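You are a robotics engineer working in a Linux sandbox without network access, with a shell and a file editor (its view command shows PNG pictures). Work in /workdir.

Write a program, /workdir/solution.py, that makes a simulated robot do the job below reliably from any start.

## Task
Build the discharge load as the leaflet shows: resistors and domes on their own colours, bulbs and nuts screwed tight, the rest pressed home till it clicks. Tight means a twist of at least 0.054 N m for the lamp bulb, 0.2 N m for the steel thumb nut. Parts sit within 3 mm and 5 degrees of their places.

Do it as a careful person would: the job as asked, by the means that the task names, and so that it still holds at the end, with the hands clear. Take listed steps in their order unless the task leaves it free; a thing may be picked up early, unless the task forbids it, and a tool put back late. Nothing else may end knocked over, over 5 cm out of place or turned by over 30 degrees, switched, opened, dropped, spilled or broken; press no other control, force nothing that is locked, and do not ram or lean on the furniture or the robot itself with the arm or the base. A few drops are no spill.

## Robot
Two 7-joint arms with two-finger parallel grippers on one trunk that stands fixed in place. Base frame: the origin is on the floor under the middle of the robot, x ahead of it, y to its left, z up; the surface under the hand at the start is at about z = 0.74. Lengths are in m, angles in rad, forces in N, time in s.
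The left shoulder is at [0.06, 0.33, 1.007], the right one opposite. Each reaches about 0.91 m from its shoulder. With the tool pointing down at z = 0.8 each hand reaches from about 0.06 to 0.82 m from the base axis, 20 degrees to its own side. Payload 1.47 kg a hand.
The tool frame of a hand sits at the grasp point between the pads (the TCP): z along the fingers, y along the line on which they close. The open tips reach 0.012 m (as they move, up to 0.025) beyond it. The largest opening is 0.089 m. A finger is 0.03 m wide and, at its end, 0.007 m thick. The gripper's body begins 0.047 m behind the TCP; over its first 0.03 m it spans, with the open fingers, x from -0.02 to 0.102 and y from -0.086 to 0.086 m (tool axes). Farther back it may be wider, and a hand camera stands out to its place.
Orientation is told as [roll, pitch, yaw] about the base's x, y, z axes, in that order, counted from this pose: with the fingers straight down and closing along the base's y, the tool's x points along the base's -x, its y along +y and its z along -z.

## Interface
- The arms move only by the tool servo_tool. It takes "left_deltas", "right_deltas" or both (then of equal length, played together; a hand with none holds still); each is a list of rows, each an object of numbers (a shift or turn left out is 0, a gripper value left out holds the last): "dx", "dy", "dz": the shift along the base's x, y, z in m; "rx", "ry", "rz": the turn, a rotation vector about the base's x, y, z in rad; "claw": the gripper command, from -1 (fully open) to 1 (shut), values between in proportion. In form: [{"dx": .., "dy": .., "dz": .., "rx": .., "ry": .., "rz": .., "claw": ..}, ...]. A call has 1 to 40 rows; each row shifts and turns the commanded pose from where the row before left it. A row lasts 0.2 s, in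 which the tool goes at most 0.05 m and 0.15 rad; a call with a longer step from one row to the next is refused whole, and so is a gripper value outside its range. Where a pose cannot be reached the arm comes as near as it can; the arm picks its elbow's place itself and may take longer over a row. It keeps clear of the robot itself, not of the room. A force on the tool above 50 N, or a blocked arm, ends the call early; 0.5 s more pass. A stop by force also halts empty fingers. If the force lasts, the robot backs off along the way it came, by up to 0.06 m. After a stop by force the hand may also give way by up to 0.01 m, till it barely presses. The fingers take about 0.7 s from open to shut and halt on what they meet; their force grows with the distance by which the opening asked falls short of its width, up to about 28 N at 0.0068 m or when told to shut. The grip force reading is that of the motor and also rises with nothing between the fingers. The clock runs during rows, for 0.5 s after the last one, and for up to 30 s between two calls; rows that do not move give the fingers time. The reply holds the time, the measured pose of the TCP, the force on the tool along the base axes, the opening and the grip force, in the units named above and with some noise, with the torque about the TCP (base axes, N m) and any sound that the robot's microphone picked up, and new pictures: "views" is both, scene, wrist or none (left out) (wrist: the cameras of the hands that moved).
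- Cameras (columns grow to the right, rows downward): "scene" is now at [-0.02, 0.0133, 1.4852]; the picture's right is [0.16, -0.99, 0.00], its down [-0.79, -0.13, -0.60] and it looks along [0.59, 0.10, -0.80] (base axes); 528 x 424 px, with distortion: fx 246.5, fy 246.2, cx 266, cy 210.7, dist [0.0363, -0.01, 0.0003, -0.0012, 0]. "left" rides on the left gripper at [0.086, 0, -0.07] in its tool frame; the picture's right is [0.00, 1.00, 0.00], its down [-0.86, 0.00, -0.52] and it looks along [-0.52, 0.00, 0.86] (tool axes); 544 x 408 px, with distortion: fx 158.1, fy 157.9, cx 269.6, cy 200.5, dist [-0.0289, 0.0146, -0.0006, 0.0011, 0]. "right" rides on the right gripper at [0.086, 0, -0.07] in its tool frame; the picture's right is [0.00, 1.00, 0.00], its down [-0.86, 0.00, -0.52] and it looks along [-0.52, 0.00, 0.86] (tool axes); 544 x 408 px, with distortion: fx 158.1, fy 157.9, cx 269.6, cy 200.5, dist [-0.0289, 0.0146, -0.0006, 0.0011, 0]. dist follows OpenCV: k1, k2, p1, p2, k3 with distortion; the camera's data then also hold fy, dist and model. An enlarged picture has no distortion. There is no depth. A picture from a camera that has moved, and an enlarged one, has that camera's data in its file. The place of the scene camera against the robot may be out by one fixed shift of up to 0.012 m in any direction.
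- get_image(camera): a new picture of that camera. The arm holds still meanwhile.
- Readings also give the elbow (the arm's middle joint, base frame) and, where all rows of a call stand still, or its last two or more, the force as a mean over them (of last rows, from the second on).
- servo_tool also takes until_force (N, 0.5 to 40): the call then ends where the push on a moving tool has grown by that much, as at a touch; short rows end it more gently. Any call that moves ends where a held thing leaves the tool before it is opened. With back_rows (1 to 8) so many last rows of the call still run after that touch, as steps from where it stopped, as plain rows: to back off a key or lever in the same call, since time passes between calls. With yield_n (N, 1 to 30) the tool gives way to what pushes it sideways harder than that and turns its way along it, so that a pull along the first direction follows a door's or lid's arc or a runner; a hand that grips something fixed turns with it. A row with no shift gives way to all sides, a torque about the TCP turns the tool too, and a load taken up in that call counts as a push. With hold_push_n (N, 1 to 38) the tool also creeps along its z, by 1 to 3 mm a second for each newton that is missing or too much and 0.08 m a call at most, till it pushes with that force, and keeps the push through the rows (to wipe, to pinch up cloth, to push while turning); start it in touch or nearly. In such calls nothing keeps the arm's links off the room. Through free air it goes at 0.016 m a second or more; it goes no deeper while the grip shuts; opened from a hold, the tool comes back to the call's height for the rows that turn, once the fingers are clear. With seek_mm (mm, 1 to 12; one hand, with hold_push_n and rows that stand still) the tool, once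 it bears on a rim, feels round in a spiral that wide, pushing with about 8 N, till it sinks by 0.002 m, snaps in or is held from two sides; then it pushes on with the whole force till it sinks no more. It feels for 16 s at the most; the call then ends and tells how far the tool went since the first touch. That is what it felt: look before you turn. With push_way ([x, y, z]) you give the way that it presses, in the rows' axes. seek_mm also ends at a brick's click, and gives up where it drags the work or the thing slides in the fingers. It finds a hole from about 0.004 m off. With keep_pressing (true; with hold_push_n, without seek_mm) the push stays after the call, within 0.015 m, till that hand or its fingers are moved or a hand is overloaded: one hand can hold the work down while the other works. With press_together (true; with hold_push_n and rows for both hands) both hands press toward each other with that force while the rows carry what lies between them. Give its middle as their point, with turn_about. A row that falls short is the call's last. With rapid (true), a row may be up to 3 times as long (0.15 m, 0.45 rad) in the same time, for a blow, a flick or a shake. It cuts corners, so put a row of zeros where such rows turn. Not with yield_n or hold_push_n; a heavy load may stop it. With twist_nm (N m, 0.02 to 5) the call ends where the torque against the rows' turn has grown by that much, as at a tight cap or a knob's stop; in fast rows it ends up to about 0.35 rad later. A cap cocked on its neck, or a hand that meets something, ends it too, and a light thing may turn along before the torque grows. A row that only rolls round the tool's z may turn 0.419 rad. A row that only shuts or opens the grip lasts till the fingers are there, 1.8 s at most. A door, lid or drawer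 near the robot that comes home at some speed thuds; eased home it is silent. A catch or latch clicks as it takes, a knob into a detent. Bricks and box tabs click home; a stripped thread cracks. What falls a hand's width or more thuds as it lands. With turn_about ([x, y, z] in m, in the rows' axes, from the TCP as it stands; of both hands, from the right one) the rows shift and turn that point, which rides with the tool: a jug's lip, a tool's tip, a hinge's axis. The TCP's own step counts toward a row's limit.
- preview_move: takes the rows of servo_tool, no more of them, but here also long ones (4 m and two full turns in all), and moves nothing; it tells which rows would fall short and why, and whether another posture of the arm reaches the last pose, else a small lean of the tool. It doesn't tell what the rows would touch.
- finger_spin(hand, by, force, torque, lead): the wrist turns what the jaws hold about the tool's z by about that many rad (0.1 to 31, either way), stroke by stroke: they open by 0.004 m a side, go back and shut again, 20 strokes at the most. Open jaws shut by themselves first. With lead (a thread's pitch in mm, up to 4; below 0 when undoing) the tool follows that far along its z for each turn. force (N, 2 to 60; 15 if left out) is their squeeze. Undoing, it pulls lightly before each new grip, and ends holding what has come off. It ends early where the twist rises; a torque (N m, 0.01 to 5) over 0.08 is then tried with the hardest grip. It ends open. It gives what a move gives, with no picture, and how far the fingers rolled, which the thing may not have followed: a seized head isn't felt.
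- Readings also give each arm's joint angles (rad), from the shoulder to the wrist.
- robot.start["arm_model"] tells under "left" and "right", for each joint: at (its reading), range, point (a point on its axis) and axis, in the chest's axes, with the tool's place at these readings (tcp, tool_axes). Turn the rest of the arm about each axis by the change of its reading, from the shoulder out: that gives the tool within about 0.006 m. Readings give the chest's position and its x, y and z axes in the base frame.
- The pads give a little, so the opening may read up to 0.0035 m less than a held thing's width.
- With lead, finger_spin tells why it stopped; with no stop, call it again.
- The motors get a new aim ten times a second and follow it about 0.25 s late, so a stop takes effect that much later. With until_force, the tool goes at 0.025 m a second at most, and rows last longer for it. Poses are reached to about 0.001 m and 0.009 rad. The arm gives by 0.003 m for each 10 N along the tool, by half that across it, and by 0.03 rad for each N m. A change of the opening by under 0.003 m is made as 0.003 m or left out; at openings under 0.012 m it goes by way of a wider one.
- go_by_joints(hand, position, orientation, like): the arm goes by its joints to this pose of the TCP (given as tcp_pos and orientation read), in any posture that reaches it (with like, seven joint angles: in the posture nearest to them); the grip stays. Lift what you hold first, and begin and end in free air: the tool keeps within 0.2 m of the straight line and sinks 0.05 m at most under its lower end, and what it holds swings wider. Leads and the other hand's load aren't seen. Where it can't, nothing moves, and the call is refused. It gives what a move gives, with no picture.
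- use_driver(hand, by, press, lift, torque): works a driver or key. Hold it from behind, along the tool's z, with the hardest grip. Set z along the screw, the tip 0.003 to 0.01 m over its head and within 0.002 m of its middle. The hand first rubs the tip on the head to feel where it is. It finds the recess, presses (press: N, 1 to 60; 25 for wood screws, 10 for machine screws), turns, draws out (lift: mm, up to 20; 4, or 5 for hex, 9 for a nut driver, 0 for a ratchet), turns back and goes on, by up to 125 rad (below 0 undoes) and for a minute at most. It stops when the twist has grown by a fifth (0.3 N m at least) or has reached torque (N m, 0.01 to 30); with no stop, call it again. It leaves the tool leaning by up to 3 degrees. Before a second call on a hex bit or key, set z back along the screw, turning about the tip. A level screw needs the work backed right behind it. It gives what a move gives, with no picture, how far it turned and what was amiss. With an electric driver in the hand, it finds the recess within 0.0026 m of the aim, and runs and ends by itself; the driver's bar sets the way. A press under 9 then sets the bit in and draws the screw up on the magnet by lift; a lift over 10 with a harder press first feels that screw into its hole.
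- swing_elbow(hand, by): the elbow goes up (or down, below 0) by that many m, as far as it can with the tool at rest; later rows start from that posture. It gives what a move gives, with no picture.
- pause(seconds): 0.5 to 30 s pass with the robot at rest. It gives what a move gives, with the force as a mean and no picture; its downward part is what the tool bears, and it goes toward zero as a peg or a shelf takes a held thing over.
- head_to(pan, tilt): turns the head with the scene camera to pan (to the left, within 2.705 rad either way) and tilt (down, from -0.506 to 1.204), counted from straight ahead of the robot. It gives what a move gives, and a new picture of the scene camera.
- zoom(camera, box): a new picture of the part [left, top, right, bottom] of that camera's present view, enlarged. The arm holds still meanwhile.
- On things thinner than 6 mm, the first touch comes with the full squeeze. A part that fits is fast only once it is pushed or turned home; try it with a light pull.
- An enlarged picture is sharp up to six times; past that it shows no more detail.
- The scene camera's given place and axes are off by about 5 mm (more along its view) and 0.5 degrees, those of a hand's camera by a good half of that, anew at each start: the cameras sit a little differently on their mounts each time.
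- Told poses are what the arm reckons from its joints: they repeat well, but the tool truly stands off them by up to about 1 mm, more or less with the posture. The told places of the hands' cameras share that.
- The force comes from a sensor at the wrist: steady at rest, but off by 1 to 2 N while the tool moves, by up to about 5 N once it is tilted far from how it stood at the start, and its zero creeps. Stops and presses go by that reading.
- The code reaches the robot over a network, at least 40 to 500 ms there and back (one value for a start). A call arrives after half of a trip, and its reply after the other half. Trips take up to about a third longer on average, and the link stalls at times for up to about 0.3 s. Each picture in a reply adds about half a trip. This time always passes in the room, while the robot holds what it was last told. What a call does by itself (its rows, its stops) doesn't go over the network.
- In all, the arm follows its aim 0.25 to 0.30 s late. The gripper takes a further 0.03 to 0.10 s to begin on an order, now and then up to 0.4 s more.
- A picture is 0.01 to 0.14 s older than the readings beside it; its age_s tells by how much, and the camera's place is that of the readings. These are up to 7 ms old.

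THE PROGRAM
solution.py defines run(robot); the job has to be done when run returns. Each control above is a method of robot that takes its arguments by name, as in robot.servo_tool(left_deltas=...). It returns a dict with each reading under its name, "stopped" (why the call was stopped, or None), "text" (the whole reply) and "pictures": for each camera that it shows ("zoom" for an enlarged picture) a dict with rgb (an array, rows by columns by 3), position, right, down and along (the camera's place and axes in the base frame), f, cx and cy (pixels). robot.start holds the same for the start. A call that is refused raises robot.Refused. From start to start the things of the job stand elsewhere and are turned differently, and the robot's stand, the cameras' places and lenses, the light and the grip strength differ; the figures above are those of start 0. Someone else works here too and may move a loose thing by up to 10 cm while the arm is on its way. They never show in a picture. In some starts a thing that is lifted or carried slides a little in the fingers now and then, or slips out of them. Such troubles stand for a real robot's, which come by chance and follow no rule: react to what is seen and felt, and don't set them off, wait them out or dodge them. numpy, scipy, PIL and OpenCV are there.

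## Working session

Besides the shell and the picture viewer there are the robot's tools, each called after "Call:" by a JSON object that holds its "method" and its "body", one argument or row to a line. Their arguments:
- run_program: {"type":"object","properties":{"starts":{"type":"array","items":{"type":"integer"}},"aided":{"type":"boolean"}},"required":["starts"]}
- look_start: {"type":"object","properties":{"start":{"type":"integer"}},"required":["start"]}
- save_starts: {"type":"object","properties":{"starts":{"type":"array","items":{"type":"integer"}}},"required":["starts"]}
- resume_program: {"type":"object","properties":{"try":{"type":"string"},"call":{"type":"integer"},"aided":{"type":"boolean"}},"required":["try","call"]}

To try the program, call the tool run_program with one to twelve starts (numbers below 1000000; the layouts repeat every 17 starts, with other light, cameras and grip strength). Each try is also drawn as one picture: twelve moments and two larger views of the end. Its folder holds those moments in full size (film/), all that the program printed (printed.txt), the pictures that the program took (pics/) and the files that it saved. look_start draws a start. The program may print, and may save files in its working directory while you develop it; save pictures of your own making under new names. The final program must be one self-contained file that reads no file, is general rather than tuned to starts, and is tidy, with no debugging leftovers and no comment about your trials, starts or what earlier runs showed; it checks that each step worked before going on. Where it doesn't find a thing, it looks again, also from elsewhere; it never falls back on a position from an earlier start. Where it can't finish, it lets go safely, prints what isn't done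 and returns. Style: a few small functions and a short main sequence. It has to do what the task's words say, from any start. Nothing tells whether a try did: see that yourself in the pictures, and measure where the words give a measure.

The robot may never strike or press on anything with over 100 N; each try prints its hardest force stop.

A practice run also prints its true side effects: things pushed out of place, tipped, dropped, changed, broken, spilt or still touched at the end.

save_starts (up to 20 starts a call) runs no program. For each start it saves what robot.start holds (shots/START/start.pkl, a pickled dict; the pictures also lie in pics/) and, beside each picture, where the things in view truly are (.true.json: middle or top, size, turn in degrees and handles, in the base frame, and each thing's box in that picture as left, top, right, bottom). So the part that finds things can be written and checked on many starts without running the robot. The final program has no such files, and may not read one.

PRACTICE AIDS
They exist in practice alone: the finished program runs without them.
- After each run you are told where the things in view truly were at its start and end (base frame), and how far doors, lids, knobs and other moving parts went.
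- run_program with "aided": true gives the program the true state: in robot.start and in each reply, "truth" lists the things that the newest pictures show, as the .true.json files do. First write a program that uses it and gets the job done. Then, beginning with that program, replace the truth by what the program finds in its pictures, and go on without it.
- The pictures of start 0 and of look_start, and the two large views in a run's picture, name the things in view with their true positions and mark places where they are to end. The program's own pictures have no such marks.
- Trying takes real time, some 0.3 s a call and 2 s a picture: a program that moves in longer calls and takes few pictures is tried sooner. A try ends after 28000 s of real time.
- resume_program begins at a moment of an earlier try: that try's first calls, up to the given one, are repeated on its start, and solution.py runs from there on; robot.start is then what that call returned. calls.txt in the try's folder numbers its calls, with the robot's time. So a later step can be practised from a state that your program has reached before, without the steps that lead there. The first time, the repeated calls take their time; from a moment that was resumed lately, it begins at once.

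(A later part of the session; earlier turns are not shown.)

View /workdir/tmp/a.png

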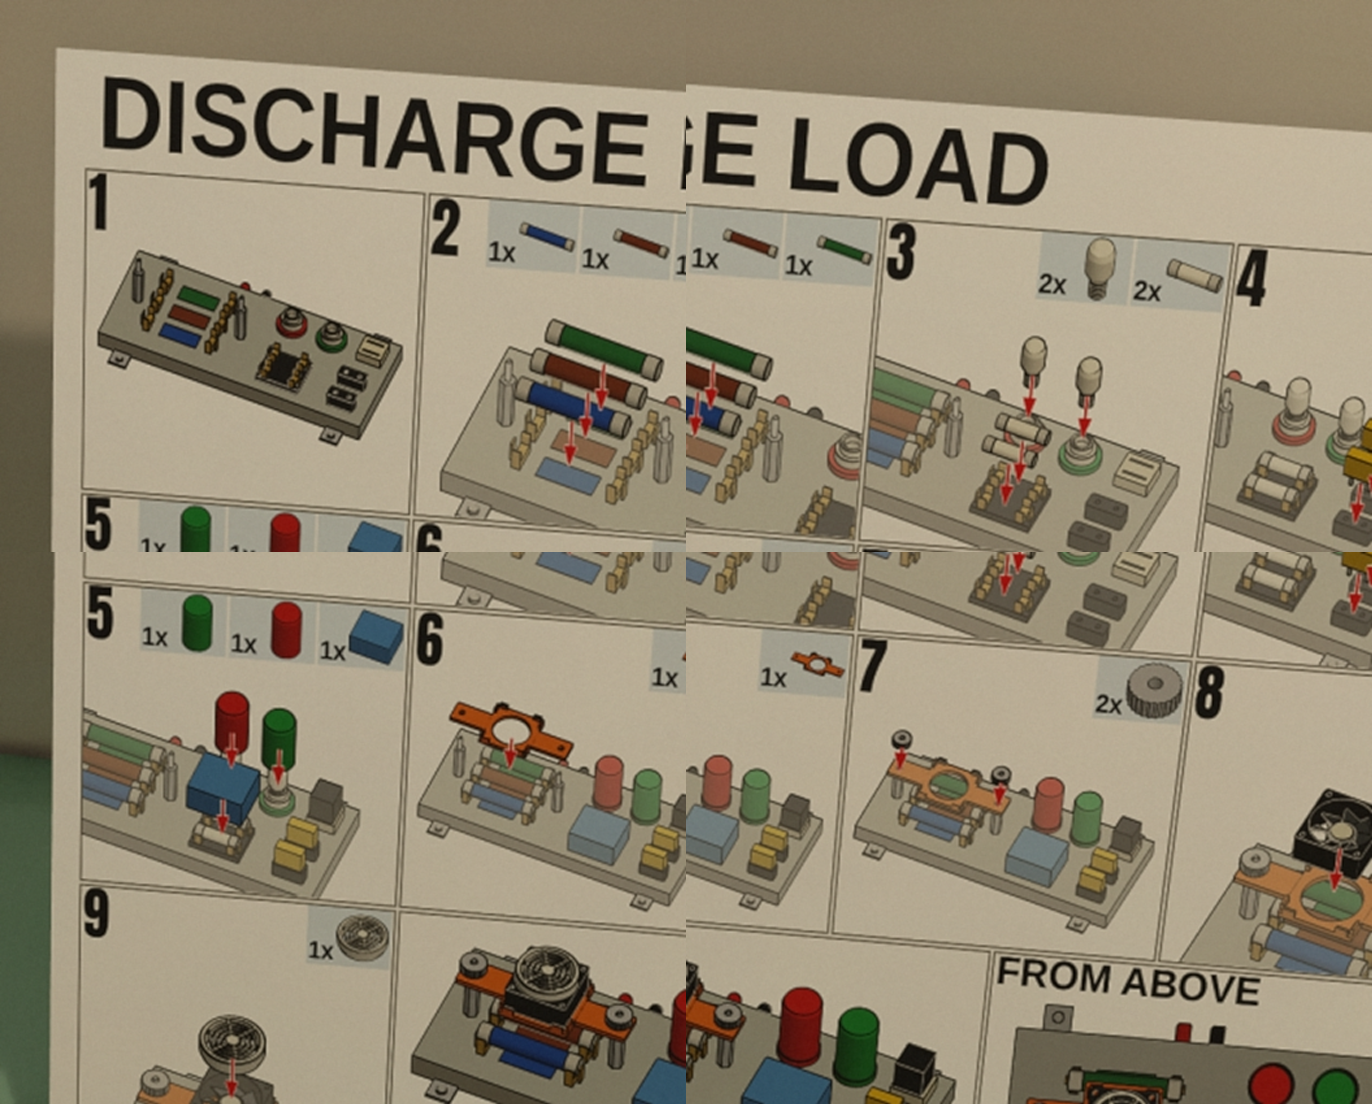

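View /workdir/tmp/b.png

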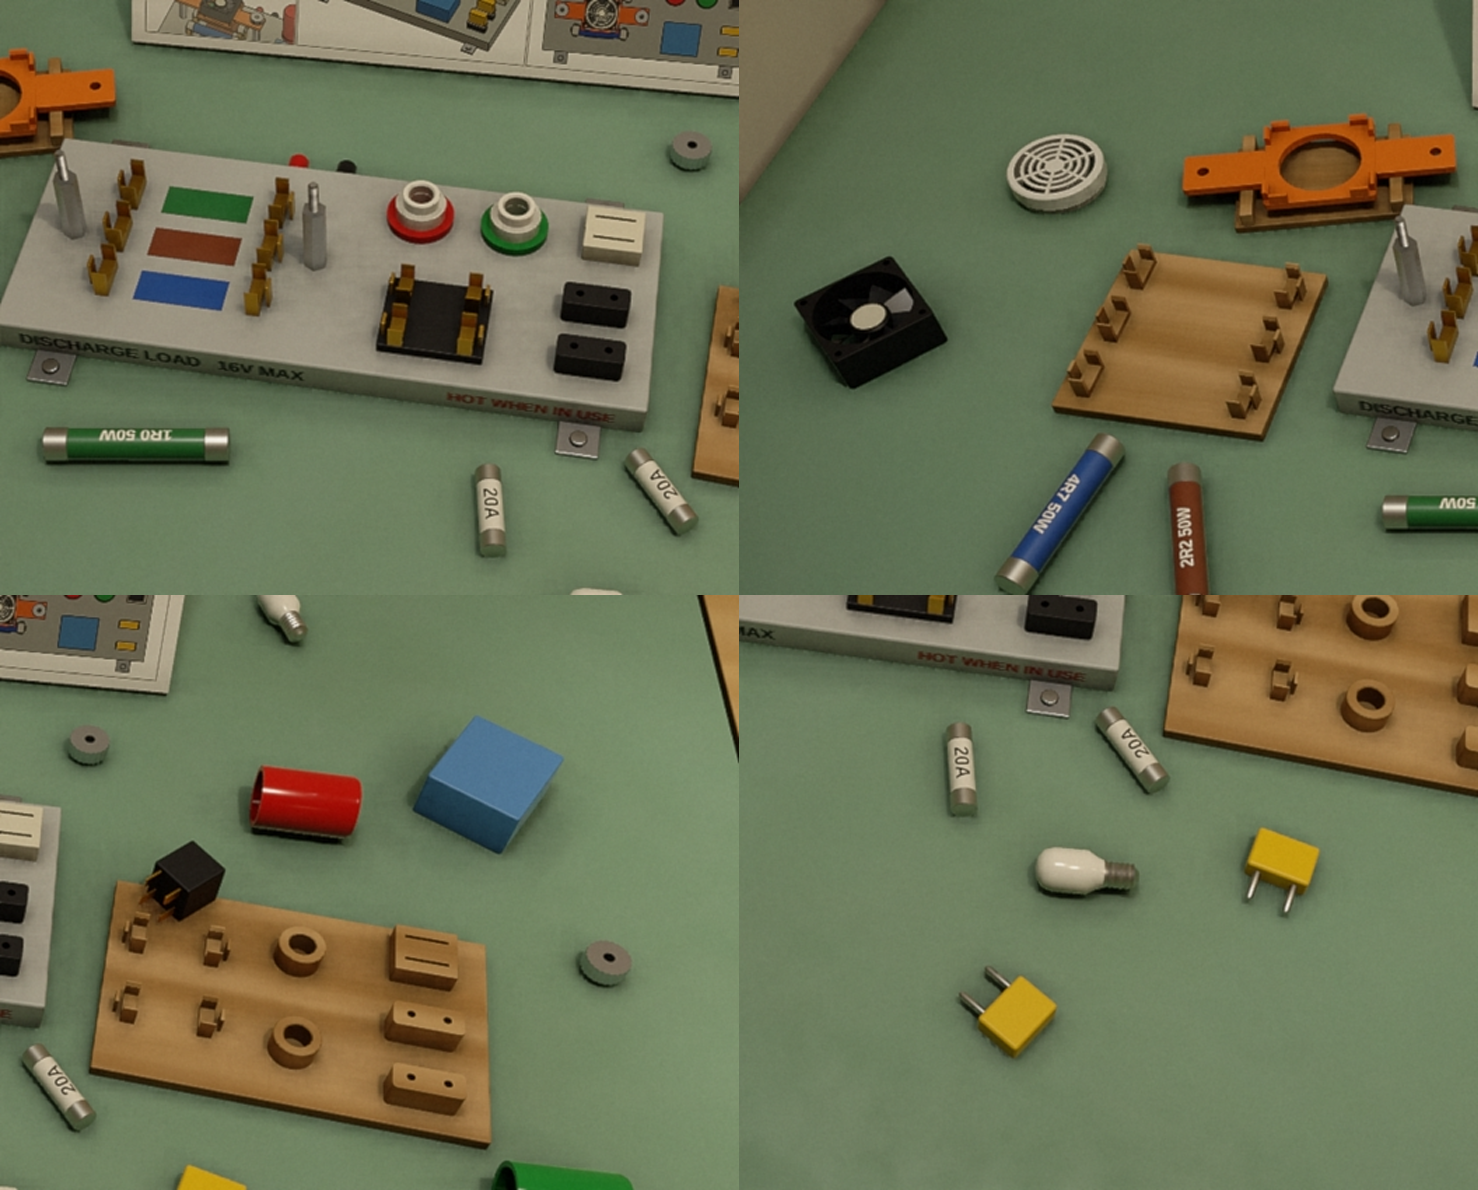

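```bash
cd /workdir; python - <<'E'
import json,glob,pickle
import numpy as np, collections
D=collections.defaultdict(list)
for s in range(17):
    seen={}
    for c in ('scene','left','right'):
        for t in json.load(open(f'/workdir/shots/{s}/pics/000_{c}.true.json'))['things']:
            seen[(t['name'],tuple(t['centre']))]=t
    d=pickle.load(open(f'shots/{s}/start.pkl','rb'))
    p=d['pictures']
    print(s,len(seen),d['head pan, tilt'],d['chest position'],p['scene']['position'],p['scene']['f'],p['left']['f'],p['right']['f'],p['scene']['rgb'].shape,p['left']['rgb'].shape, np.round(np.array(p['left']['position'])-d['left_tcp_pos'],4),p['left']['along'])
    for k,t in seen.items(): D[t['name']].append((s,t))
for n,L in D.items():
    c=np.array([t['centre'] for s,t in L])
    print(n,len(L),c.min(0),c.max(0),set(tuple(t['size']) for s,t in L))
    print('    tilts',[(s,t['tilt'],t['centre'][2]) for s,t in L if t['tilt'] not in (0,90) or t['foot_top_z'][0]>0.742 and n!='fan bridge'], collections.Counter(t['tilt'] for s,t in L))
E
cat > solution.py <<'E'
import numpy as np, pickle, cv2
def proj(p,X):
    d=np.asarray(X)-p['position']
    return np.array([p['cx']+p['f']*(d@p['right'])/(d@p['along']),p['cy']+p['f']*(d@p['down'])/(d@p['along'])])
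def run(robot):
    s=robot.start
    n=12
    L=(np.array([0.25,0.55,1.15])-s['left_tcp_pos'])/n
    R=(np.array([0.25,-0.55,1.15])-s['right_tcp_pos'])/n
    r=robot.servo_tool(left_deltas=[dict(dx=L[0],dy=L[1],dz=L[2])]*n,right_deltas=[dict(dx=R[0],dy=R[1],dz=R[2])]*n)
    r=robot.head_to(pan=0,tilt=0.9)
    print(r['text'])
    for j in range(2):
        for i in range(4):
            x=64+i*100; y=135+j*80
            robot.zoom(camera='scene',box=[x-3,y-2,x+103,y+83])
    robot.zoom(camera='scene',box=[180,70,310,174])
    robot.zoom(camera='scene',box=[240,80,330,170])
E
```

```text
0 16 [0.161, 0.932] [0.0001, 0.0001, 1.007] [-0.02    0.0133  1.4852] 246.5 158.1 158.1 (424, 528, 3) (408, 544, 3) [-0.0854  0.0005  0.07  ] [ 5.169e-01 -6.000e-04 -8.561e-01]
1 16 [0.01, 0.92] [-0.0, -0.0002, 1.0069] [-1.8200e-02  9.0000e-04  1.4862e+00] 207.7 158.1 158.1 (424, 528, 3) (408, 544, 3) [-0.0868  0.0002  0.0703] [ 0.5172 -0.0013 -0.8559]
2 16 [-0.07, 0.883] [-0.0001, 0.0001, 1.0068] [-0.016  -0.0061  1.4892] 219.8 158.1 158.1 (424, 528, 3) (408, 544, 3) [-0.0862 -0.0002  0.0701] [ 0.517   0.0013 -0.856 ]
3 16 [0.023, 0.915] [-0.0002, -0.0, 1.0071] [-0.0178  0.0019  1.4865] 196.3 158.1 158.1 (424, 528, 3) (408, 544, 3) [-0.0865  0.0007  0.0702] [ 5.165e-01 -4.000e-04 -8.563e-01]
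4 16 [0.049, 0.923] [-0.0002, 0.0, 1.007] [-0.0185  0.0041  1.4859] 260.2 158.1 158.1 (424, 528, 3) (408, 544, 3) [-0.086  -0.0002  0.0696] [ 5.199e-01 -5.000e-04 -8.542e-01]
5 16 [0.089, 0.892] [-0.0, -0.0, 1.0072] [-0.0167  0.0076  1.4885] 213.1 158.1 158.1 (424, 528, 3) (408, 544, 3) [-0.0856 -0.0002  0.0701] [ 0.5162 -0.0009 -0.8565]
6 16 [0.024, 0.908] [-0.0, -0.0, 1.0069] [-0.0173  0.002   1.4872] 246.1 158.1 158.1 (424, 528, 3) (408, 544, 3) [-0.0863 -0.0006  0.0697] [ 5.198e-01  5.000e-04 -8.543e-01]
7 16 [0.11, 0.925] [-0.0, 0.0001, 1.0072] [-0.0191  0.0092  1.4857] 225.1 158.1 158.1 (424, 528, 3) (408, 544, 3) [-0.0865  0.0003  0.0698] [ 0.5178  0.0011 -0.8555]
8 16 [0.007, 0.916] [-0.0001, -0.0003, 1.0069] [-1.7900e-02  5.0000e-04  1.4865e+00] 215.7 158.1 158.1 (424, 528, 3) (408, 544, 3) [-0.0868  0.0006  0.07  ] [ 0.5178 -0.0013 -0.8555]
9 16 [-0.024, 0.88] [0.0002, -0.0001, 1.007] [-0.0154 -0.0021  1.4897] 227.5 158.1 158.1 (424, 528, 3) (408, 544, 3) [-0.0865  0.0003  0.0699] [ 5.157e-01  8.000e-04 -8.567e-01]
10 16 [-0.208, 0.88] [-0.0002, 0.0001, 1.0071] [-0.0173 -0.0179  1.4895] 201.4 158.1 158.1 (424, 528, 3) (408, 544, 3) [-0.0869 -0.0005  0.0693] [ 0.5161 -0.0018 -0.8565]
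11 16 [0.059, 0.901] [-0.0, -0.0, 1.007] [-0.0171  0.0051  1.4878] 206.8 158.1 158.1 (424, 528, 3) (408, 544, 3) [-0.0867 -0.0001  0.0702] [ 5.185e-01  7.000e-04 -8.551e-01]
12 16 [0.08, 0.934] [0.0003, -0.0001, 1.0069] [-0.0194  0.0066  1.485 ] 208.0 158.1 158.1 (424, 528, 3) (408, 544, 3) [-0.0856  0.0002  0.0701] [ 5.184e-01  7.000e-04 -8.552e-01]
13 16 [-0.003, 0.948] [0.0001, 0.0, 1.0069] [-2.010e-02 -2.000e-04  1.484e+00] 247.9 158.1 158.1 (424, 528, 3) (408, 544, 3) [-0.0856  0.0003  0.07  ] [ 0.516   0.0009 -0.8565]
14 16 [-0.024, 0.927] [0.0002, -0.0001, 1.0071] [-0.0187 -0.0021  1.4855] 253.9 158.1 158.1 (424, 528, 3) (408, 544, 3) [-0.0849 -0.0007  0.068 ] [ 5.164e-01 -5.000e-04 -8.564e-01]
15 16 [0.01, 0.909] [0.0001, 0.0, 1.0071] [-1.740e-02  1.000e-03  1.487e+00] 221.6 158.1 158.1 (424, 528, 3) (408, 544, 3) [-0.0861 -0.0004  0.0699] [ 5.171e-01 -1.000e-04 -8.559e-01]
16 16 [0.201, 0.684] [0.0, -0.0, 1.0069] [-0.0064  0.0195  1.5076] 195.4 158.1 158.1 (424, 528, 3) (408, 544, 3) [-0.0858 -0.0014  0.0705] [ 0.5149  0.0031 -0.8573]
fan bridge 17 [0.68  0.22  0.761] [0.811 0.429 0.761] {(0.168, 0.068, 0.011)}
    tilts [] Counter({0: 17})
green power resistor 17 [ 0.391 -0.045  0.749] [0.703 0.508 0.753] {(0.1, 0.018, 0.018)}
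    tilts [(2, 13, 0.753), (16, 110, 0.749)] Counter({0: 15, 13: 1, 110: 1})
brown power resistor 17 [0.421 0.029 0.749] [0.76  0.515 0.749] {(0.1, 0.018, 0.018)}
    tilts [] Counter({0: 17})
blue power resistor 17 [0.423 0.087 0.749] [0.689 0.583 0.761] {(0.1, 0.018, 0.018)}
    tilts [(4, 169, 0.757), (8, 3, 0.761), (15, 11, 0.757)] Counter({0: 14, 169: 1, 3: 1, 11: 1})
cooling fan 17 [0.344 0.289 0.752] [0.679 0.637 0.752] {(0.06, 0.06, 0.025)}
    tilts [] Counter({0: 17})
fan guard 16 [ 0.343 -0.12   0.748] [0.902 0.549 0.748] {(0.059, 0.059, 0.016)}
    tilts [] Counter({0: 16})
cartridge fuse 34 [ 0.423 -0.606  0.747] [0.894 0.148 0.749] {(0.051, 0.014, 0.014)}
    tilts [(2, 11, 0.747), (3, 35, 0.749), (5, 9, 0.749), (5, 56, 0.747), (6, 56, 0.747), (7, 32, 0.747), (10, 167, 0.747), (13, 32, 0.747)] Counter({0: 26, 56: 2, 32: 2, 11: 1, 35: 1, 9: 1, 167: 1})
lamp bulb 34 [ 0.373 -0.499  0.751] [0.9   0.015 0.759] {(0.022, 0.022, 0.052)}
    tilts [(1, 90, 0.759), (6, 90, 0.759), (9, 100, 0.754), (14, 90, 0.759)] Counter({90: 33, 100: 1})
red lamp dome 17 [ 0.352 -0.473  0.758] [ 0.91  -0.162  0.769] {(0.037, 0.037, 0.058)}
    tilts [] Counter({90: 16, 0: 1})
link plug 34 [ 0.329 -0.587  0.746] [ 0.881 -0.001  0.754] {(0.032, 0.013, 0.04)}
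    tilts [(1, 90, 0.754), (2, 90, 0.754), (2, 87, 0.75), (3, 90, 0.754), (5, 77, 0.75), (12, 90, 0.754), (16, 110, 0.754)] Counter({90: 31, 87: 1, 77: 1, 110: 1})
steel thumb nut 34 [ 0.442 -0.519  0.746] [0.877 0.054 0.746] {(0.025, 0.025, 0.013)}
    tilts [] Counter({0: 34})
green lamp dome 17 [ 0.351 -0.562  0.758] [ 0.913 -0.077  0.758] {(0.037, 0.037, 0.058)}
    tilts [] Counter({90: 17})
plug-in relay 1 [ 0.453 -0.186  0.754] [ 0.453 -0.186  0.754] {(0.028, 0.028, 0.041)}
    tilts [] Counter({90: 1})
```

Call:
{"method": "run_program", "body": {
  "starts": [0,1,2,3,4,5,6,7,8],
  "aided": true
}}

```text
start 0: the program ran to its end; ended at 7 s after 12 calls; force stops 0; side effects: none; picture: runs/004_start0/film.png
truly, at the start (base frame, m): fan bridge middle [0.705, 0.384, 0.761], turned -73.0 degrees; green power resistor middle [0.469, 0.224, 0.749], turned 99.0 degrees; brown power resistor middle [0.422, 0.37, 0.749], turned 23.0 degrees; blue power resistor middle [0.431, 0.445, 0.749], turned 170.0 degrees; cooling fan middle [0.539, 0.605, 0.752], turned -41.0 degrees; fan guard middle [0.678, 0.549, 0.748], turned 71.0 degrees; cartridge fuse middle [0.46, 0.029, 0.747], turned -170.0 degrees; lamp bulb middle [0.406, -0.041, 0.751], turned -87.0 degrees; red lamp dome middle [0.709, -0.192, 0.758], turned -90.0 degrees; link plug middle [0.329, -0.008, 0.746], turned -34.0 degrees; steel thumb nut middle [0.746, -0.063, 0.746], turned -144.0 degrees; cartridge fuse middle [0.488, -0.06, 0.747], turned 38.0 degrees; lamp bulb middle [0.891, -0.185, 0.751], turned -157.0 degrees; green lamp dome middle [0.452, -0.313, 0.758], turned -88.0 degrees; link plug middle [0.424, -0.138, 0.746], turned 75.0 degrees; steel thumb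 nut middle [0.623, -0.36, 0.746], turned -1.0 degrees
truly, at the end (base frame, m): fan bridge middle [0.705, 0.384, 0.761], turned -73.0 degrees; green power resistor middle [0.469, 0.224, 0.749], turned 99.0 degrees; brown power resistor middle [0.422, 0.37, 0.749], turned 23.0 degrees; blue power resistor middle [0.431, 0.445, 0.749], turned 170.0 degrees; cooling fan middle [0.539, 0.605, 0.752], turned -41.0 degrees; fan guard middle [0.678, 0.549, 0.748], turned 71.0 degrees; cartridge fuse middle [0.46, 0.029, 0.747], turned -170.0 degrees; lamp bulb middle [0.406, -0.041, 0.751], turned -87.0 degrees; red lamp dome middle [0.709, -0.192, 0.758], turned -90.0 degrees; link plug middle [0.329, -0.008, 0.746], turned -34.0 degrees; steel thumb nut middle [0.746, -0.063, 0.746], turned -144.0 degrees; cartridge fuse middle [0.488, -0.06, 0.747], turned 38.0 degrees; lamp bulb middle [0.891, -0.185, 0.751], turned -157.0 degrees; green lamp dome middle [0.452, -0.313, 0.758], turned -88.0 degrees; link plug middle [0.424, -0.138, 0.746], turned 75.0 degrees; steel thumb nut middle [0.623, -0.36, 0.746], turned -1.0 degrees
time_s: 4.5
left_tcp_pos: [0.2505, 0.5505, 1.1497]
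left_orientation: [0.0, 0.0, 0.0]
left_ft_force: [-0.1, -0.1, 0.1]
left_torque: [0.02, -0.02, 0.0]
left_width: 0.0888
left_grip_force: 0.0
left_joint angles: [1.086, -1.318, -0.574, 1.909, -0.805, 2.323, -2.836]
left_elbow: [-0.042, 0.584, 1.1231]
right_tcp_pos: [0.2493, -0.5494, 1.1496]
right_orientation: [0.0, 0.0, 0.0]
right_ft_force: [0.7, 0.6, -0.1]
right_torque: [-0.09, 0.09, 0.0]
right_width: 0.0888
right_grip_force: 0.0
right_joint angles: [1.089, -1.323, -0.569, 1.911, -0.803, 2.33, -2.827]
right_elbow: [-0.0411, -0.585, 1.122]
chest position: [0.0001, 0.0001, 1.007]
chest axes: [[1.0, 0.0, 0.0], [0.0, 1.0, 0.0], [0.0, 0.0, 1.0]]
head pan, tilt: [0.0, 0.901]

start 1: the program ran to its end; ended at 6 s after 12 calls; force stops 0; side effects: none; picture: runs/004_start1/film.png
truly, at the start (base frame, m): fan bridge middle [0.696, 0.304, 0.761], turned -90.0 degrees; green power resistor middle [0.505, 0.074, 0.749], turned -98.0 degrees; brown power resistor middle [0.506, 0.374, 0.749], turned 171.0 degrees; blue power resistor middle [0.43, 0.219, 0.749], turned -26.0 degrees; cooling fan middle [0.423, 0.472, 0.752], turned 80.0 degrees; fan guard middle [0.608, 0.422, 0.748], turned -179.0 degrees; cartridge fuse middle [0.755, -0.343, 0.747], turned -171.0 degrees; lamp bulb middle [0.78, -0.229, 0.751], turned -143.0 degrees; red lamp dome middle [0.782, -0.422, 0.758], turned -63.0 degrees; link plug middle [0.486, -0.073, 0.746], turned 83.0 degrees; steel thumb nut middle [0.696, -0.058, 0.746], turned -140.0 degrees; cartridge fuse middle [0.501, -0.199, 0.747], turned 38.0 degrees; lamp bulb middle [0.521, -0.363, 0.759], turned 149.0 degrees; green lamp dome middle [0.852, -0.246, 0.758], turned -51.0 degrees; link plug middle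 [0.628, -0.296, 0.754], turned -70.0 degrees; steel thumb nut middle [0.68, -0.376, 0.746], turned 130.0 degrees
truly, at the end (base frame, m): fan bridge middle [0.696, 0.304, 0.761], turned -90.0 degrees; green power resistor middle [0.505, 0.074, 0.749], turned -98.0 degrees; brown power resistor middle [0.506, 0.374, 0.749], turned 171.0 degrees; blue power resistor middle [0.43, 0.219, 0.749], turned -26.0 degrees; cooling fan middle [0.423, 0.472, 0.752], turned 80.0 degrees; fan guard middle [0.608, 0.422, 0.748], turned -179.0 degrees; cartridge fuse middle [0.755, -0.343, 0.747], turned -171.0 degrees; lamp bulb middle [0.78, -0.229, 0.751], turned -143.0 degrees; red lamp dome middle [0.782, -0.422, 0.758], turned -63.0 degrees; link plug middle [0.486, -0.073, 0.746], turned 83.0 degrees; steel thumb nut middle [0.696, -0.058, 0.746], turned -140.0 degrees; cartridge fuse middle [0.501, -0.199, 0.747], turned 38.0 degrees; lamp bulb middle [0.521, -0.363, 0.759], turned 149.0 degrees; green lamp dome middle [0.852, -0.246, 0.758], turned -51.0 degrees; link plug middle [0.628, -0.296, 0.754], turned -70.0 degrees; steel thumb nut middle [0.68, -0.376, 0.746], turned 130.0 degrees
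time_s: 4.4
left_tcp_pos: [0.2962, 0.3881, 1.1281]
left_orientation: [0.0, 0.0, 0.0]
left_ft_force: [-0.1, -0.4, -0.1]
left_torque: [0.06, -0.01, 0.0]
left_width: 0.0889
left_grip_force: 0.0
left_joint angles: [0.625, -0.904, -0.435, 2.183, -0.346, 1.801, -2.876]
left_elbow: [-0.0899, 0.465, 1.2262]
right_tcp_pos: [0.2866, -0.4127, 1.1394]
right_orientation: [0.005, -0.004, 0.002]
right_ft_force: [0.1, 0.0, 0.1]
right_torque: [0.0, 0.01, 0.0]
right_width: 0.0889
right_grip_force: 0.1
right_joint angles: [0.888, -1.049, -0.525, 2.119, -0.485, 1.955, -2.735]
right_elbow: [-0.0659, -0.526, 1.192]
chest position: [-0.0, -0.0002, 1.0069]
chest axes: [[1.0, 0.0, 0.0], [0.0, 1.0, 0.0], [0.0, 0.0, 1.0]]
head pan, tilt: [0.0, 0.901]
hardest press of base, trunk or arm so far: 38 N
stops so far: 1

start 2: the program ran to its end; ended at 6 s after 12 calls; force stops 0; side effects: none; picture: runs/004_start2/film.png
truly, at the start (base frame, m): fan bridge middle [0.687, 0.253, 0.761], turned -87.0 degrees; green power resistor middle [0.396, 0.148, 0.753], turned -168.0 degrees; brown power resistor middle [0.421, 0.065, 0.749], turned -156.0 degrees; blue power resistor middle [0.465, 0.419, 0.749], turned -6.0 degrees; cooling fan middle [0.477, 0.339, 0.752], turned 1.0 degrees; fan guard middle [0.614, 0.406, 0.748], turned 46.0 degrees; cartridge fuse middle [0.436, -0.216, 0.747], turned 148.0 degrees; lamp bulb middle [0.373, -0.349, 0.751], turned -156.0 degrees; red lamp dome middle [0.719, -0.465, 0.758], turned -96.0 degrees; link plug middle [0.628, -0.405, 0.754], turned 119.0 degrees; steel thumb nut middle [0.726, -0.327, 0.746], turned 105.0 degrees; cartridge fuse middle [0.662, -0.352, 0.747], turned -53.0 degrees; lamp bulb middle [0.9, -0.31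, 0.751], turned -98.0 degrees; green lamp dome middle [0.808, -0.444, 0.758], turned -58.0 degrees; link plug middle [0.623, -0.266, 0.75], turned -77.0 degrees; steel thumb nut middle [0.737, -0.375, 0.746], turned -169.0 degrees
truly, at the end (base frame, m): fan bridge middle [0.687, 0.253, 0.761], turned -87.0 degrees; green power resistor middle [0.396, 0.148, 0.753], turned -168.0 degrees; brown power resistor middle [0.421, 0.065, 0.749], turned -156.0 degrees; blue power resistor middle [0.465, 0.419, 0.749], turned -6.0 degrees; cooling fan middle [0.477, 0.339, 0.752], turned 1.0 degrees; fan guard middle [0.614, 0.406, 0.748], turned 46.0 degrees; cartridge fuse middle [0.436, -0.216, 0.747], turned 148.0 degrees; lamp bulb middle [0.373, -0.349, 0.751], turned -156.0 degrees; red lamp dome middle [0.719, -0.465, 0.758], turned -96.0 degrees; link plug middle [0.628, -0.405, 0.754], turned 119.0 degrees; steel thumb nut middle [0.726, -0.327, 0.746], turned 105.0 degrees; cartridge fuse middle [0.662, -0.352, 0.747], turned -53.0 degrees; lamp bulb middle [0.9, -0.31, 0.751], turned -98.0 degrees; green lamp dome middle [0.808, -0.444, 0.758], turned -58.0 degrees; link plug middle [0.623, -0.266, 0.75], turned -77.0 degrees; steel thumb nut middle [0.737, -0.375, 0.746], turned -169.0 degrees
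time_s: 3.9
left_tcp_pos: [0.3251, 0.3686, 1.093]
left_orientation: [0.002, 0.001, 0.0]
left_ft_force: [0.0, 0.2, -0.1]
left_torque: [-0.03, 0.01, 0.0]
left_width: 0.0888
left_grip_force: 0.1
left_joint angles: [0.45, -0.78, -0.365, 2.272, -0.255, 1.618, -2.969]
left_elbow: [-0.0859, 0.4209, 1.25]
right_tcp_pos: [0.3552, -0.4652, 1.1057]
right_orientation: [0.003, -0.005, -0.002]
right_ft_force: [0.0, 0.0, -0.1]
right_torque: [0.0, 0.0, 0.0]
right_width: 0.0888
right_grip_force: 0.1
right_joint angles: [0.958, -0.96, -0.764, 2.065, -0.623, 1.815, -2.862]
right_elbow: [-0.0361, -0.5299, 1.2062]
the left forearm leant on something, up to 12 N
chest position: [-0.0002, -0.0003, 1.0068]
chest axes: [[1.0, 0.0, 0.0001], [0.0, 1.0, 0.0004], [-0.0001, -0.0004, 1.0]]
head pan, tilt: [-0.002, 0.901]
hardest press of base, trunk or arm so far: 45 N
stops so far: 1

start 3: the program ran to its end; ended at 6 s after 12 calls; force stops 0; side effects: none; picture: runs/004_start3/film.png
truly, at the start (base frame, m): fan bridge middle [0.68, 0.262, 0.761], turned -85.0 degrees; green power resistor middle [0.548, 0.212, 0.749], turned 178.0 degrees; brown power resistor middle [0.445, 0.425, 0.749], turned 110.0 degrees; blue power resistor middle [0.434, 0.173, 0.749], turned 61.0 degrees; cooling fan middle [0.543, 0.406, 0.752], turned 169.0 degrees; fan guard middle [0.76, 0.435, 0.748], turned -56.0 degrees; cartridge fuse middle [0.504, -0.185, 0.749], turned -140.0 degrees; lamp bulb middle [0.705, -0.067, 0.751], turned 0.0 degrees; red lamp dome middle [0.73, -0.473, 0.758], turned 67.0 degrees; link plug middle [0.452, -0.468, 0.746], turned -107.0 degrees; steel thumb nut middle [0.706, -0.258, 0.746], turned 95.0 degrees; cartridge fuse middle [0.838,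 -0.33, 0.747], turned -105.0 degrees; lamp bulb middle [0.727, -0.123, 0.751], turned 171.0 degrees; green lamp dome middle [0.766, -0.333, 0.758], turned 3.0 degrees; link plug middle [0.51, -0.315, 0.754], turned -122.0 degrees; steel thumb nut middle [0.451, -0.071, 0.746], turned 121.0 degrees
truly, at the end (base frame, m): fan bridge middle [0.68, 0.262, 0.761], turned -85.0 degrees; green power resistor middle [0.548, 0.212, 0.749], turned 178.0 degrees; brown power resistor middle [0.445, 0.425, 0.749], turned 110.0 degrees; blue power resistor middle [0.434, 0.173, 0.749], turned 61.0 degrees; cooling fan middle [0.543, 0.406, 0.752], turned 169.0 degrees; fan guard middle [0.76, 0.435, 0.748], turned -56.0 degrees; cartridge fuse middle [0.504, -0.185, 0.749], turned -140.0 degrees; lamp bulb middle [0.705, -0.067, 0.751], turned 0.0 degrees; red lamp dome middle [0.73, -0.473, 0.758], turned 67.0 degrees; link plug middle [0.452, -0.468, 0.746], turned -107.0 degrees; steel thumb nut middle [0.706, -0.258, 0.746], turned 95.0 degrees; cartridge fuse middle [0.838, -0.33, 0.747], turned -105.0 degrees; lamp bulb middle [0.727, -0.123, 0.751], turned 171.0 degrees; green lamp dome middle [0.766, -0.333, 0.758], turned 3.0 degrees; link plug middle [0.51, -0.315, 0.754], turned -122.0 degrees; steel thumb nut middle [0.451, -0.071, 0.746], turned 121.0 degrees
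time_s: 3.2
left_tcp_pos: [0.3176, 0.3145, 1.1259]
left_orientation: [-0.005, -0.003, 0.0]
left_ft_force: [0.2, 0.0, -0.1]
left_torque: [0.01, 0.01, 0.0]
left_width: 0.0888
left_grip_force: 0.0
left_joint angles: [0.883, -0.85, -0.443, 2.171, -0.332, 1.754, -2.627]
left_elbow: [-0.0431, 0.4899, 1.236]
right_tcp_pos: [0.3208, -0.393, 1.1267]
right_orientation: [0.004, -0.003, 0.0]
right_ft_force: [-0.1, 0.1, 0.1]
right_torque: [-0.02, -0.01, 0.0]
right_width: 0.0888
right_grip_force: 0.0
right_joint angles: [1.098, -1.054, -0.607, 2.11, -0.56, 1.934, -2.595]
right_elbow: [-0.02, -0.5521, 1.1889]
the left forearm leant on something, up to 7 N
chest position: [-0.0002, -0.0002, 1.0071]
chest axes: [[1.0, 0.0, 0.0], [0.0, 1.0, 0.0002], [0.0, -0.0002, 1.0]]
head pan, tilt: [0.002, 0.901]
stops so far: 1

start 4: the program ran to its end; ended at 7 s after 12 calls; force stops 0; side effects: none; picture: runs/004_start4/film.png
truly, at the start (base frame, m): fan bridge middle [0.706, 0.301, 0.761], turned -89.0 degrees; green power resistor middle [0.478, 0.109, 0.749], turned 53.0 degrees; brown power resistor middle [0.425, 0.238, 0.749], turned 81.0 degrees; blue power resistor middle [0.52, 0.274, 0.757], turned 34.0 degrees; cooling fan middle [0.487, 0.424, 0.752], turned -101.0 degrees; fan guard middle [0.597, 0.474, 0.748], turned 70.0 degrees; cartridge fuse middle [0.437, -0.081, 0.747], turned -14.0 degrees; lamp bulb middle [0.763, -0.402, 0.751], turned -101.0 degrees; red lamp dome middle [0.757, -0.288, 0.758], turned -118.0 degrees; link plug middle [0.365, -0.317, 0.746], turned -100.0 degrees; steel thumb nut middle [0.792, -0.2, 0.746], turned 150.0 degrees; cartridge fuse middle [0.485, -0.383, 0.747], turned 83.0 degrees; lamp bulb middle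 [0.66, -0.165, 0.751], turned 171.0 degrees; green lamp dome middle [0.701, -0.382, 0.758], turned -172.0 degrees; link plug middle [0.729, -0.001, 0.746], turned 145.0 degrees; steel thumb nut middle [0.663, -0.447, 0.746], turned 154.0 degrees
truly, at the end (base frame, m): fan bridge middle [0.706, 0.301, 0.761], turned -89.0 degrees; green power resistor middle [0.478, 0.109, 0.749], turned 53.0 degrees; brown power resistor middle [0.425, 0.238, 0.749], turned 81.0 degrees; blue power resistor middle [0.52, 0.274, 0.757], turned 34.0 degrees; cooling fan middle [0.487, 0.424, 0.752], turned -101.0 degrees; fan guard middle [0.597, 0.474, 0.748], turned 70.0 degrees; cartridge fuse middle [0.437, -0.081, 0.747], turned -14.0 degrees; lamp bulb middle [0.763, -0.402, 0.751], turned -101.0 degrees; red lamp dome middle [0.757, -0.288, 0.758], turned -118.0 degrees; link plug middle [0.365, -0.317, 0.746], turned -100.0 degrees; steel thumb nut middle [0.792, -0.2, 0.746], turned 150.0 degrees; cartridge fuse middle [0.485, -0.383, 0.747], turned 83.0 degrees; lamp bulb middle [0.66, -0.165, 0.751], turned 171.0 degrees; green lamp dome middle [0.701, -0.382, 0.758], turned -172.0 degrees; link plug middle [0.729, -0.001, 0.746], turned 145.0 degrees; steel thumb nut middle [0.663, -0.447, 0.746], turned 154.0 degrees
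time_s: 4.0
left_tcp_pos: [0.2917, 0.4535, 1.117]
left_orientation: [0.012, 0.0, -0.002]
left_ft_force: [0.1, -0.3, -0.1]
left_torque: [0.06, 0.02, 0.0]
left_width: 0.0888
left_grip_force: 0.1
left_joint angles: [0.853, -1.091, -0.602, 2.155, -0.579, 1.937, -2.824]
left_elbow: [-0.0749, 0.53, 1.181]
right_tcp_pos: [0.2799, -0.4396, 1.138]
right_orientation: [0.0, 0.0, 0.0]
right_ft_force: [0.1, 0.3, 0.0]
right_torque: [-0.03, 0.01, 0.01]
right_width: 0.0888
right_grip_force: 0.0
right_joint angles: [0.846, -1.068, -0.543, 2.11, -0.517, 1.979, -2.8]
right_elbow: [-0.0761, -0.524, 1.1879]
the left forearm leant on something, up to 45 N
chest position: [0.0002, -0.0012, 1.0069]
chest axes: [[1.0, 0.0, -0.0001], [0.0, 1.0, 0.0012], [0.0001, -0.0012, 1.0]]
head pan, tilt: [0.0, 0.902]
hardest press of base, trunk or arm so far: 74 N
stops so far: 1

start 5: the program ran to its end; ended at 6 s after 12 calls; force stops 0; side effects: none; picture: runs/004_start5/film.png
truly, at the start (base frame, m): fan bridge middle [0.691, 0.414, 0.761], turned -88.0 degrees; green power resistor middle [0.471, 0.103, 0.749], turned 178.0 degrees; brown power resistor middle [0.421, 0.322, 0.749], turned -43.0 degrees; blue power resistor middle [0.435, 0.507, 0.749], turned -179.0 degrees; cooling fan middle [0.556, 0.61, 0.752], turned 106.0 degrees; fan guard middle [0.781, 0.47, 0.748], turned 79.0 degrees; cartridge fuse middle [0.709, -0.093, 0.749], turned 126.0 degrees; lamp bulb middle [0.698, -0.296, 0.751], turned -91.0 degrees; red lamp dome middle [0.845, -0.187, 0.758], turned -144.0 degrees; link plug middle [0.503, -0.391, 0.746], turned 87.0 degrees; steel thumb nut middle [0.769, -0.349, 0.746], turned -50.0 degrees; cartridge fuse middle [0.473, -0.28,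 0.747], turned 121.0 degrees; lamp bulb middle [0.786, -0.278, 0.751], turned -131.0 degrees; green lamp dome middle [0.609, -0.396, 0.758], turned -95.0 degrees; link plug middle [0.605, -0.119, 0.75], turned -40.0 degrees; steel thumb nut middle [0.695, 0.01, 0.746], turned -156.0 degrees
truly, at the end (base frame, m): fan bridge middle [0.691, 0.414, 0.761], turned -88.0 degrees; green power resistor middle [0.471, 0.103, 0.749], turned 178.0 degrees; brown power resistor middle [0.421, 0.322, 0.749], turned -43.0 degrees; blue power resistor middle [0.435, 0.507, 0.749], turned -179.0 degrees; cooling fan middle [0.556, 0.61, 0.752], turned 106.0 degrees; fan guard middle [0.781, 0.47, 0.748], turned 79.0 degrees; cartridge fuse middle [0.709, -0.093, 0.749], turned 126.0 degrees; lamp bulb middle [0.698, -0.296, 0.751], turned -91.0 degrees; red lamp dome middle [0.845, -0.187, 0.758], turned -144.0 degrees; link plug middle [0.503, -0.391, 0.746], turned 87.0 degrees; steel thumb nut middle [0.769, -0.349, 0.746], turned -50.0 degrees; cartridge fuse middle [0.473, -0.28, 0.747], turned 121.0 degrees; lamp bulb middle [0.786, -0.278, 0.751], turned -131.0 degrees; green lamp dome middle [0.609, -0.396, 0.758], turned -95.0 degrees; link plug middle [0.605, -0.119, 0.75], turned -40.0 degrees; steel thumb nut middle [0.695, 0.01, 0.746], turned -156.0 degrees
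time_s: 5.0
left_tcp_pos: [0.2547, 0.5246, 1.1479]
left_orientation: [0.0, -0.002, 0.002]
left_ft_force: [0.1, 0.0, 0.0]
left_torque: [0.01, 0.02, -0.01]
left_width: 0.0887
left_grip_force: 0.1
left_joint angles: [0.918, -1.206, -0.6, 1.981, -0.695, 2.169, -2.901]
left_elbow: [-0.073, 0.553, 1.152]
right_tcp_pos: [0.2635, -0.5161, 1.1388]
right_orientation: [0.007, -0.007, 0.004]
right_ft_force: [0.0, 0.0, 0.1]
right_torque: [-0.01, 0.01, 0.01]
right_width: 0.0887
right_grip_force: 0.0
right_joint angles: [0.932, -1.216, -0.613, 2.014, -0.693, 2.138, -2.878]
right_elbow: [-0.071, -0.5569, 1.1491]
chest position: [-0.0, -0.0, 1.0072]
chest axes: [[1.0, 0.0, 0.0], [0.0, 1.0, 0.0], [0.0, 0.0, 1.0]]
head pan, tilt: [0.002, 0.901]
hardest press of base, trunk or arm so far: 36 N
stops so far: 1

start 6: the program ran to its end; ended at 5 s after 12 calls; force stops 0; side effects: none; picture: runs/004_start6/film.png
truly, at the start (base frame, m): fan bridge middle [0.78, 0.227, 0.761], turned -79.0 degrees; green power resistor middle [0.468, 0.139, 0.749], turned 58.0 degrees; brown power resistor middle [0.426, 0.371, 0.749], turned 130.0 degrees; blue power resistor middle [0.446, 0.293, 0.749], turned 180.0 degrees; cooling fan middle [0.478, 0.508, 0.752], turned -56.0 degrees; fan guard middle [0.556, 0.388, 0.748], turned 7.0 degrees; cartridge fuse middle [0.488, -0.42, 0.747], turned 119.0 degrees; lamp bulb middle [0.518, -0.499, 0.751], turned -15.0 degrees; red lamp dome middle [0.771, -0.443, 0.758], turned 0.0 degrees; link plug middle [0.659, -0.54, 0.746], turned 80.0 degrees; steel thumb nut middle [0.708, -0.051, 0.746], turned 171.0 degrees; cartridge fuse middle [0.698, -0.307, 0.747], turned 107.0 degrees; lamp bulb middle [0.526, -0.336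, 0.759], turned -4.0 degrees; green lamp dome middle [0.688, -0.444, 0.758], turned -90.0 degrees; link plug middle [0.881, -0.4, 0.746], turned -22.0 degrees; steel thumb nut middle [0.742, -0.375, 0.746], turned -9.0 degrees
truly, at the end (base frame, m): fan bridge middle [0.78, 0.227, 0.761], turned -79.0 degrees; green power resistor middle [0.468, 0.139, 0.749], turned 58.0 degrees; brown power resistor middle [0.426, 0.371, 0.749], turned 130.0 degrees; blue power resistor middle [0.446, 0.293, 0.749], turned 180.0 degrees; cooling fan middle [0.478, 0.508, 0.752], turned -56.0 degrees; fan guard middle [0.556, 0.388, 0.748], turned 7.0 degrees; cartridge fuse middle [0.488, -0.42, 0.747], turned 119.0 degrees; lamp bulb middle [0.518, -0.499, 0.751], turned -15.0 degrees; red lamp dome middle [0.771, -0.443, 0.758], turned 0.0 degrees; link plug middle [0.659, -0.54, 0.746], turned 80.0 degrees; steel thumb nut middle [0.708, -0.051, 0.746], turned 171.0 degrees; cartridge fuse middle [0.698, -0.307, 0.747], turned 107.0 degrees; lamp bulb middle [0.526, -0.336, 0.759], turned -4.0 degrees; green lamp dome middle [0.688, -0.444, 0.758], turned -90.0 degrees; link plug middle [0.881, -0.4, 0.746], turned -22.0 degrees; steel thumb nut middle [0.742, -0.375, 0.746], turned -9.0 degrees
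time_s: 3.9
left_tcp_pos: [0.291, 0.4671, 1.1414]
left_orientation: [0.003, 0.002, -0.002]
left_ft_force: [0.1, 0.1, -0.3]
left_torque: [0.0, 0.03, 0.01]
left_width: 0.0888
left_grip_force: 0.1
left_joint angles: [0.578, -0.902, -0.553, 2.075, -0.447, 1.861, -3.067]
left_elbow: [-0.0941, 0.4629, 1.224]
right_tcp_pos: [0.2782, -0.4926, 1.1394]
right_orientation: [0.002, -0.005, -0.002]
right_ft_force: [-0.6, -0.8, 0.5]
right_torque: [0.12, -0.08, 0.0]
right_width: 0.0888
right_grip_force: 0.1
right_joint angles: [0.967, -1.178, -0.609, 2.03, -0.661, 2.1, -2.813]
right_elbow: [-0.06, -0.556, 1.159]
the left forearm leant on something, up to 23 N
chest position: [0.0, -0.0005, 1.0068]
chest axes: [[1.0, 0.0, 0.0], [0.0, 1.0, 0.0005], [0.0, -0.0005, 1.0]]
head pan, tilt: [0.002, 0.901]
hardest press of base, trunk or arm so far: 35 N
stops so far: 1

start 7: the program ran to its end; ended at 12 s after 12 calls; force stops 0; side effects: none; picture: runs/004_start7/film.png
truly, at the start (base frame, m): fan bridge middle [0.811, 0.34, 0.761], turned -58.0 degrees; green power resistor middle [0.464, 0.031, 0.749], turned -100.0 degrees; brown power resistor middle [0.435, 0.198, 0.749], turned 57.0 degrees; blue power resistor middle [0.454, 0.487, 0.749], turned -74.0 degrees; cooling fan middle [0.679, 0.561, 0.752], turned 41.0 degrees; fan guard middle [0.551, 0.439, 0.748], turned 145.0 degrees; cartridge fuse middle [0.56, -0.433, 0.747], turned 121.0 degrees; lamp bulb middle [0.658, -0.317, 0.751], turned 11.0 degrees; red lamp dome middle [0.421, -0.324, 0.758], turned 123.0 degrees; link plug middle [0.69, -0.359, 0.746], turned 75.0 degrees; steel thumb nut middle [0.725, 0.054, 0.746], turned 153.0 degrees; cartridge fuse middle [0.68, -0.301, 0.747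], turned 85.0 degrees; lamp bulb middle [0.425, -0.124, 0.751], turned -106.0 degrees; green lamp dome middle [0.351, -0.11, 0.758], turned 143.0 degrees; link plug middle [0.399, -0.247, 0.746], turned 167.0 degrees; steel thumb nut middle [0.679, -0.414, 0.746], turned 79.0 degrees
truly, at the end (base frame, m): fan bridge middle [0.811, 0.34, 0.761], turned -58.0 degrees; green power resistor middle [0.464, 0.031, 0.749], turned -100.0 degrees; brown power resistor middle [0.435, 0.198, 0.749], turned 57.0 degrees; blue power resistor middle [0.454, 0.487, 0.749], turned -74.0 degrees; cooling fan middle [0.679, 0.561, 0.752], turned 41.0 degrees; fan guard middle [0.551, 0.439, 0.748], turned 145.0 degrees; cartridge fuse middle [0.56, -0.433, 0.747], turned 121.0 degrees; lamp bulb middle [0.658, -0.317, 0.751], turned 11.0 degrees; red lamp dome middle [0.421, -0.324, 0.758], turned 123.0 degrees; link plug middle [0.69, -0.359, 0.746], turned 75.0 degrees; steel thumb nut middle [0.725, 0.054, 0.746], turned 153.0 degrees; cartridge fuse middle [0.68, -0.301, 0.747], turned 85.0 degrees; lamp bulb middle [0.425, -0.124, 0.751], turned -106.0 degrees; green lamp dome middle [0.351, -0.11, 0.758], turned 143.0 degrees; link plug middle [0.399, -0.247, 0.746], turned 167.0 degrees; steel thumb nut middle [0.679, -0.414, 0.746], turned 79.0 degrees
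time_s: 5.1
left_tcp_pos: [0.277, 0.4499, 1.1422]
left_orientation: [0.0, 0.0, 0.0]
left_ft_force: [0.2, -0.1, -0.2]
left_torque: [0.01, 0.02, 0.01]
left_width: 0.0888
left_grip_force: 0.0
left_joint angles: [0.805, -1.056, -0.546, 2.093, -0.517, 1.983, -2.852]
left_elbow: [-0.082, 0.5171, 1.19]
right_tcp_pos: [0.2994, -0.4439, 1.1242]
right_orientation: [0.01, -0.004, 0.009]
right_ft_force: [0.0, -0.2, 0.1]
right_torque: [0.03, 0.0, 0.0]
right_width: 0.0888
right_grip_force: 0.1
right_joint angles: [0.969, -1.115, -0.614, 2.114, -0.592, 1.977, -2.747]
right_elbow: [-0.0542, -0.5479, 1.1741]
chest position: [-0.0, 0.0001, 1.0072]
chest axes: [[1.0, 0.0, 0.0], [0.0, 1.0, 0.0], [0.0, 0.0, 1.0]]
head pan, tilt: [-0.002, 0.901]
hardest press of base, trunk or arm so far: 33 N
stops so far: 1

start 8: the program ran to its end; ended at 12 s after 12 calls; force stops 0; side effects: none; picture: runs/004_start8/film.png
truly, at the start (base frame, m): fan bridge middle [0.713, 0.275, 0.761], turned -97.0 degrees; green power resistor middle [0.453, 0.006, 0.749], turned -140.0 degrees; brown power resistor middle [0.487, 0.147, 0.749], turned 92.0 degrees; blue power resistor middle [0.558, 0.301, 0.761], turned -80.0 degrees; cooling fan middle [0.555, 0.48, 0.752], turned -56.0 degrees; fan guard middle [0.656, 0.459, 0.748], turned -60.0 degrees; cartridge fuse middle [0.426, -0.11, 0.747], turned -7.0 degrees; lamp bulb middle [0.764, -0.211, 0.751], turned 93.0 degrees; red lamp dome middle [0.447, -0.291, 0.758], turned -85.0 degrees; link plug middle [0.838, -0.425, 0.746], turned -89.0 degrees; steel thumb nut middle [0.493, -0.089, 0.746], turned -98.0 degrees; cartridge fuse middle [0.682, -0.271, 0.747], turned 132.0 degrees; lamp bulb middle [0.576, -0.474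, 0.751], turned -121.0 degrees; green lamp dome middle [0.913, -0.224, 0.758], turned 14.0 degrees; link plug middle [0.695, -0.177, 0.746], turned 35.0 degrees; steel thumb nut middle [0.731, -0.336, 0.746], turned -118.0 degrees
truly, at the end (base frame, m): fan bridge middle [0.713, 0.275, 0.761], turned -97.0 degrees; green power resistor middle [0.453, 0.006, 0.749], turned -140.0 degrees; brown power resistor middle [0.487, 0.147, 0.749], turned 92.0 degrees; blue power resistor middle [0.558, 0.301, 0.761], turned -80.0 degrees; cooling fan middle [0.555, 0.48, 0.752], turned -56.0 degrees; fan guard middle [0.656, 0.459, 0.748], turned -60.0 degrees; cartridge fuse middle [0.426, -0.11, 0.747], turned -7.0 degrees; lamp bulb middle [0.764, -0.211, 0.751], turned 93.0 degrees; red lamp dome middle [0.447, -0.291, 0.758], turned -85.0 degrees; link plug middle [0.838, -0.425, 0.746], turned -89.0 degrees; steel thumb nut middle [0.493, -0.089, 0.746], turned -98.0 degrees; cartridge fuse middle [0.682, -0.271, 0.747], turned 132.0 degrees; lamp bulb middle [0.576, -0.474, 0.751], turned -121.0 degrees; green lamp dome middle [0.913, -0.224, 0.758], turned 14.0 degrees; link plug middle [0.695, -0.177, 0.746], turned 35.0 degrees; steel thumb nut middle [0.731, -0.336, 0.746], turned -118.0 degrees
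time_s: 4.0
left_tcp_pos: [0.3172, 0.4088, 1.1219]
left_orientation: [0.0, -0.002, 0.001]
left_ft_force: [-0.1, 0.1, -0.2]
left_torque: [-0.02, -0.02, 0.0]
left_width: 0.0889
left_grip_force: 0.0
left_joint angles: [1.014, -1.047, -0.611, 2.128, -0.557, 1.913, -2.67]
left_elbow: [-0.037, 0.543, 1.191]
right_tcp_pos: [0.3108, -0.4226, 1.12]
right_orientation: [0.004, -0.003, 0.0]
right_ft_force: [0.0, -0.3, -0.2]
right_torque: [0.04, 0.0, 0.01]
right_width: 0.0889
right_grip_force: 0.0
right_joint angles: [1.014, -1.093, -0.614, 2.133, -0.583, 1.943, -2.679]
right_elbow: [-0.041, -0.5501, 1.18]
the left forearm leant on something, up to 9 N
chest position: [-0.0001, -0.0003, 1.0069]
chest axes: [[1.0, 0.0, 0.0], [0.0, 1.0, 0.0], [0.0, 0.0, 1.0]]
head pan, tilt: [0.0, 0.902]
stops so far: 1
```

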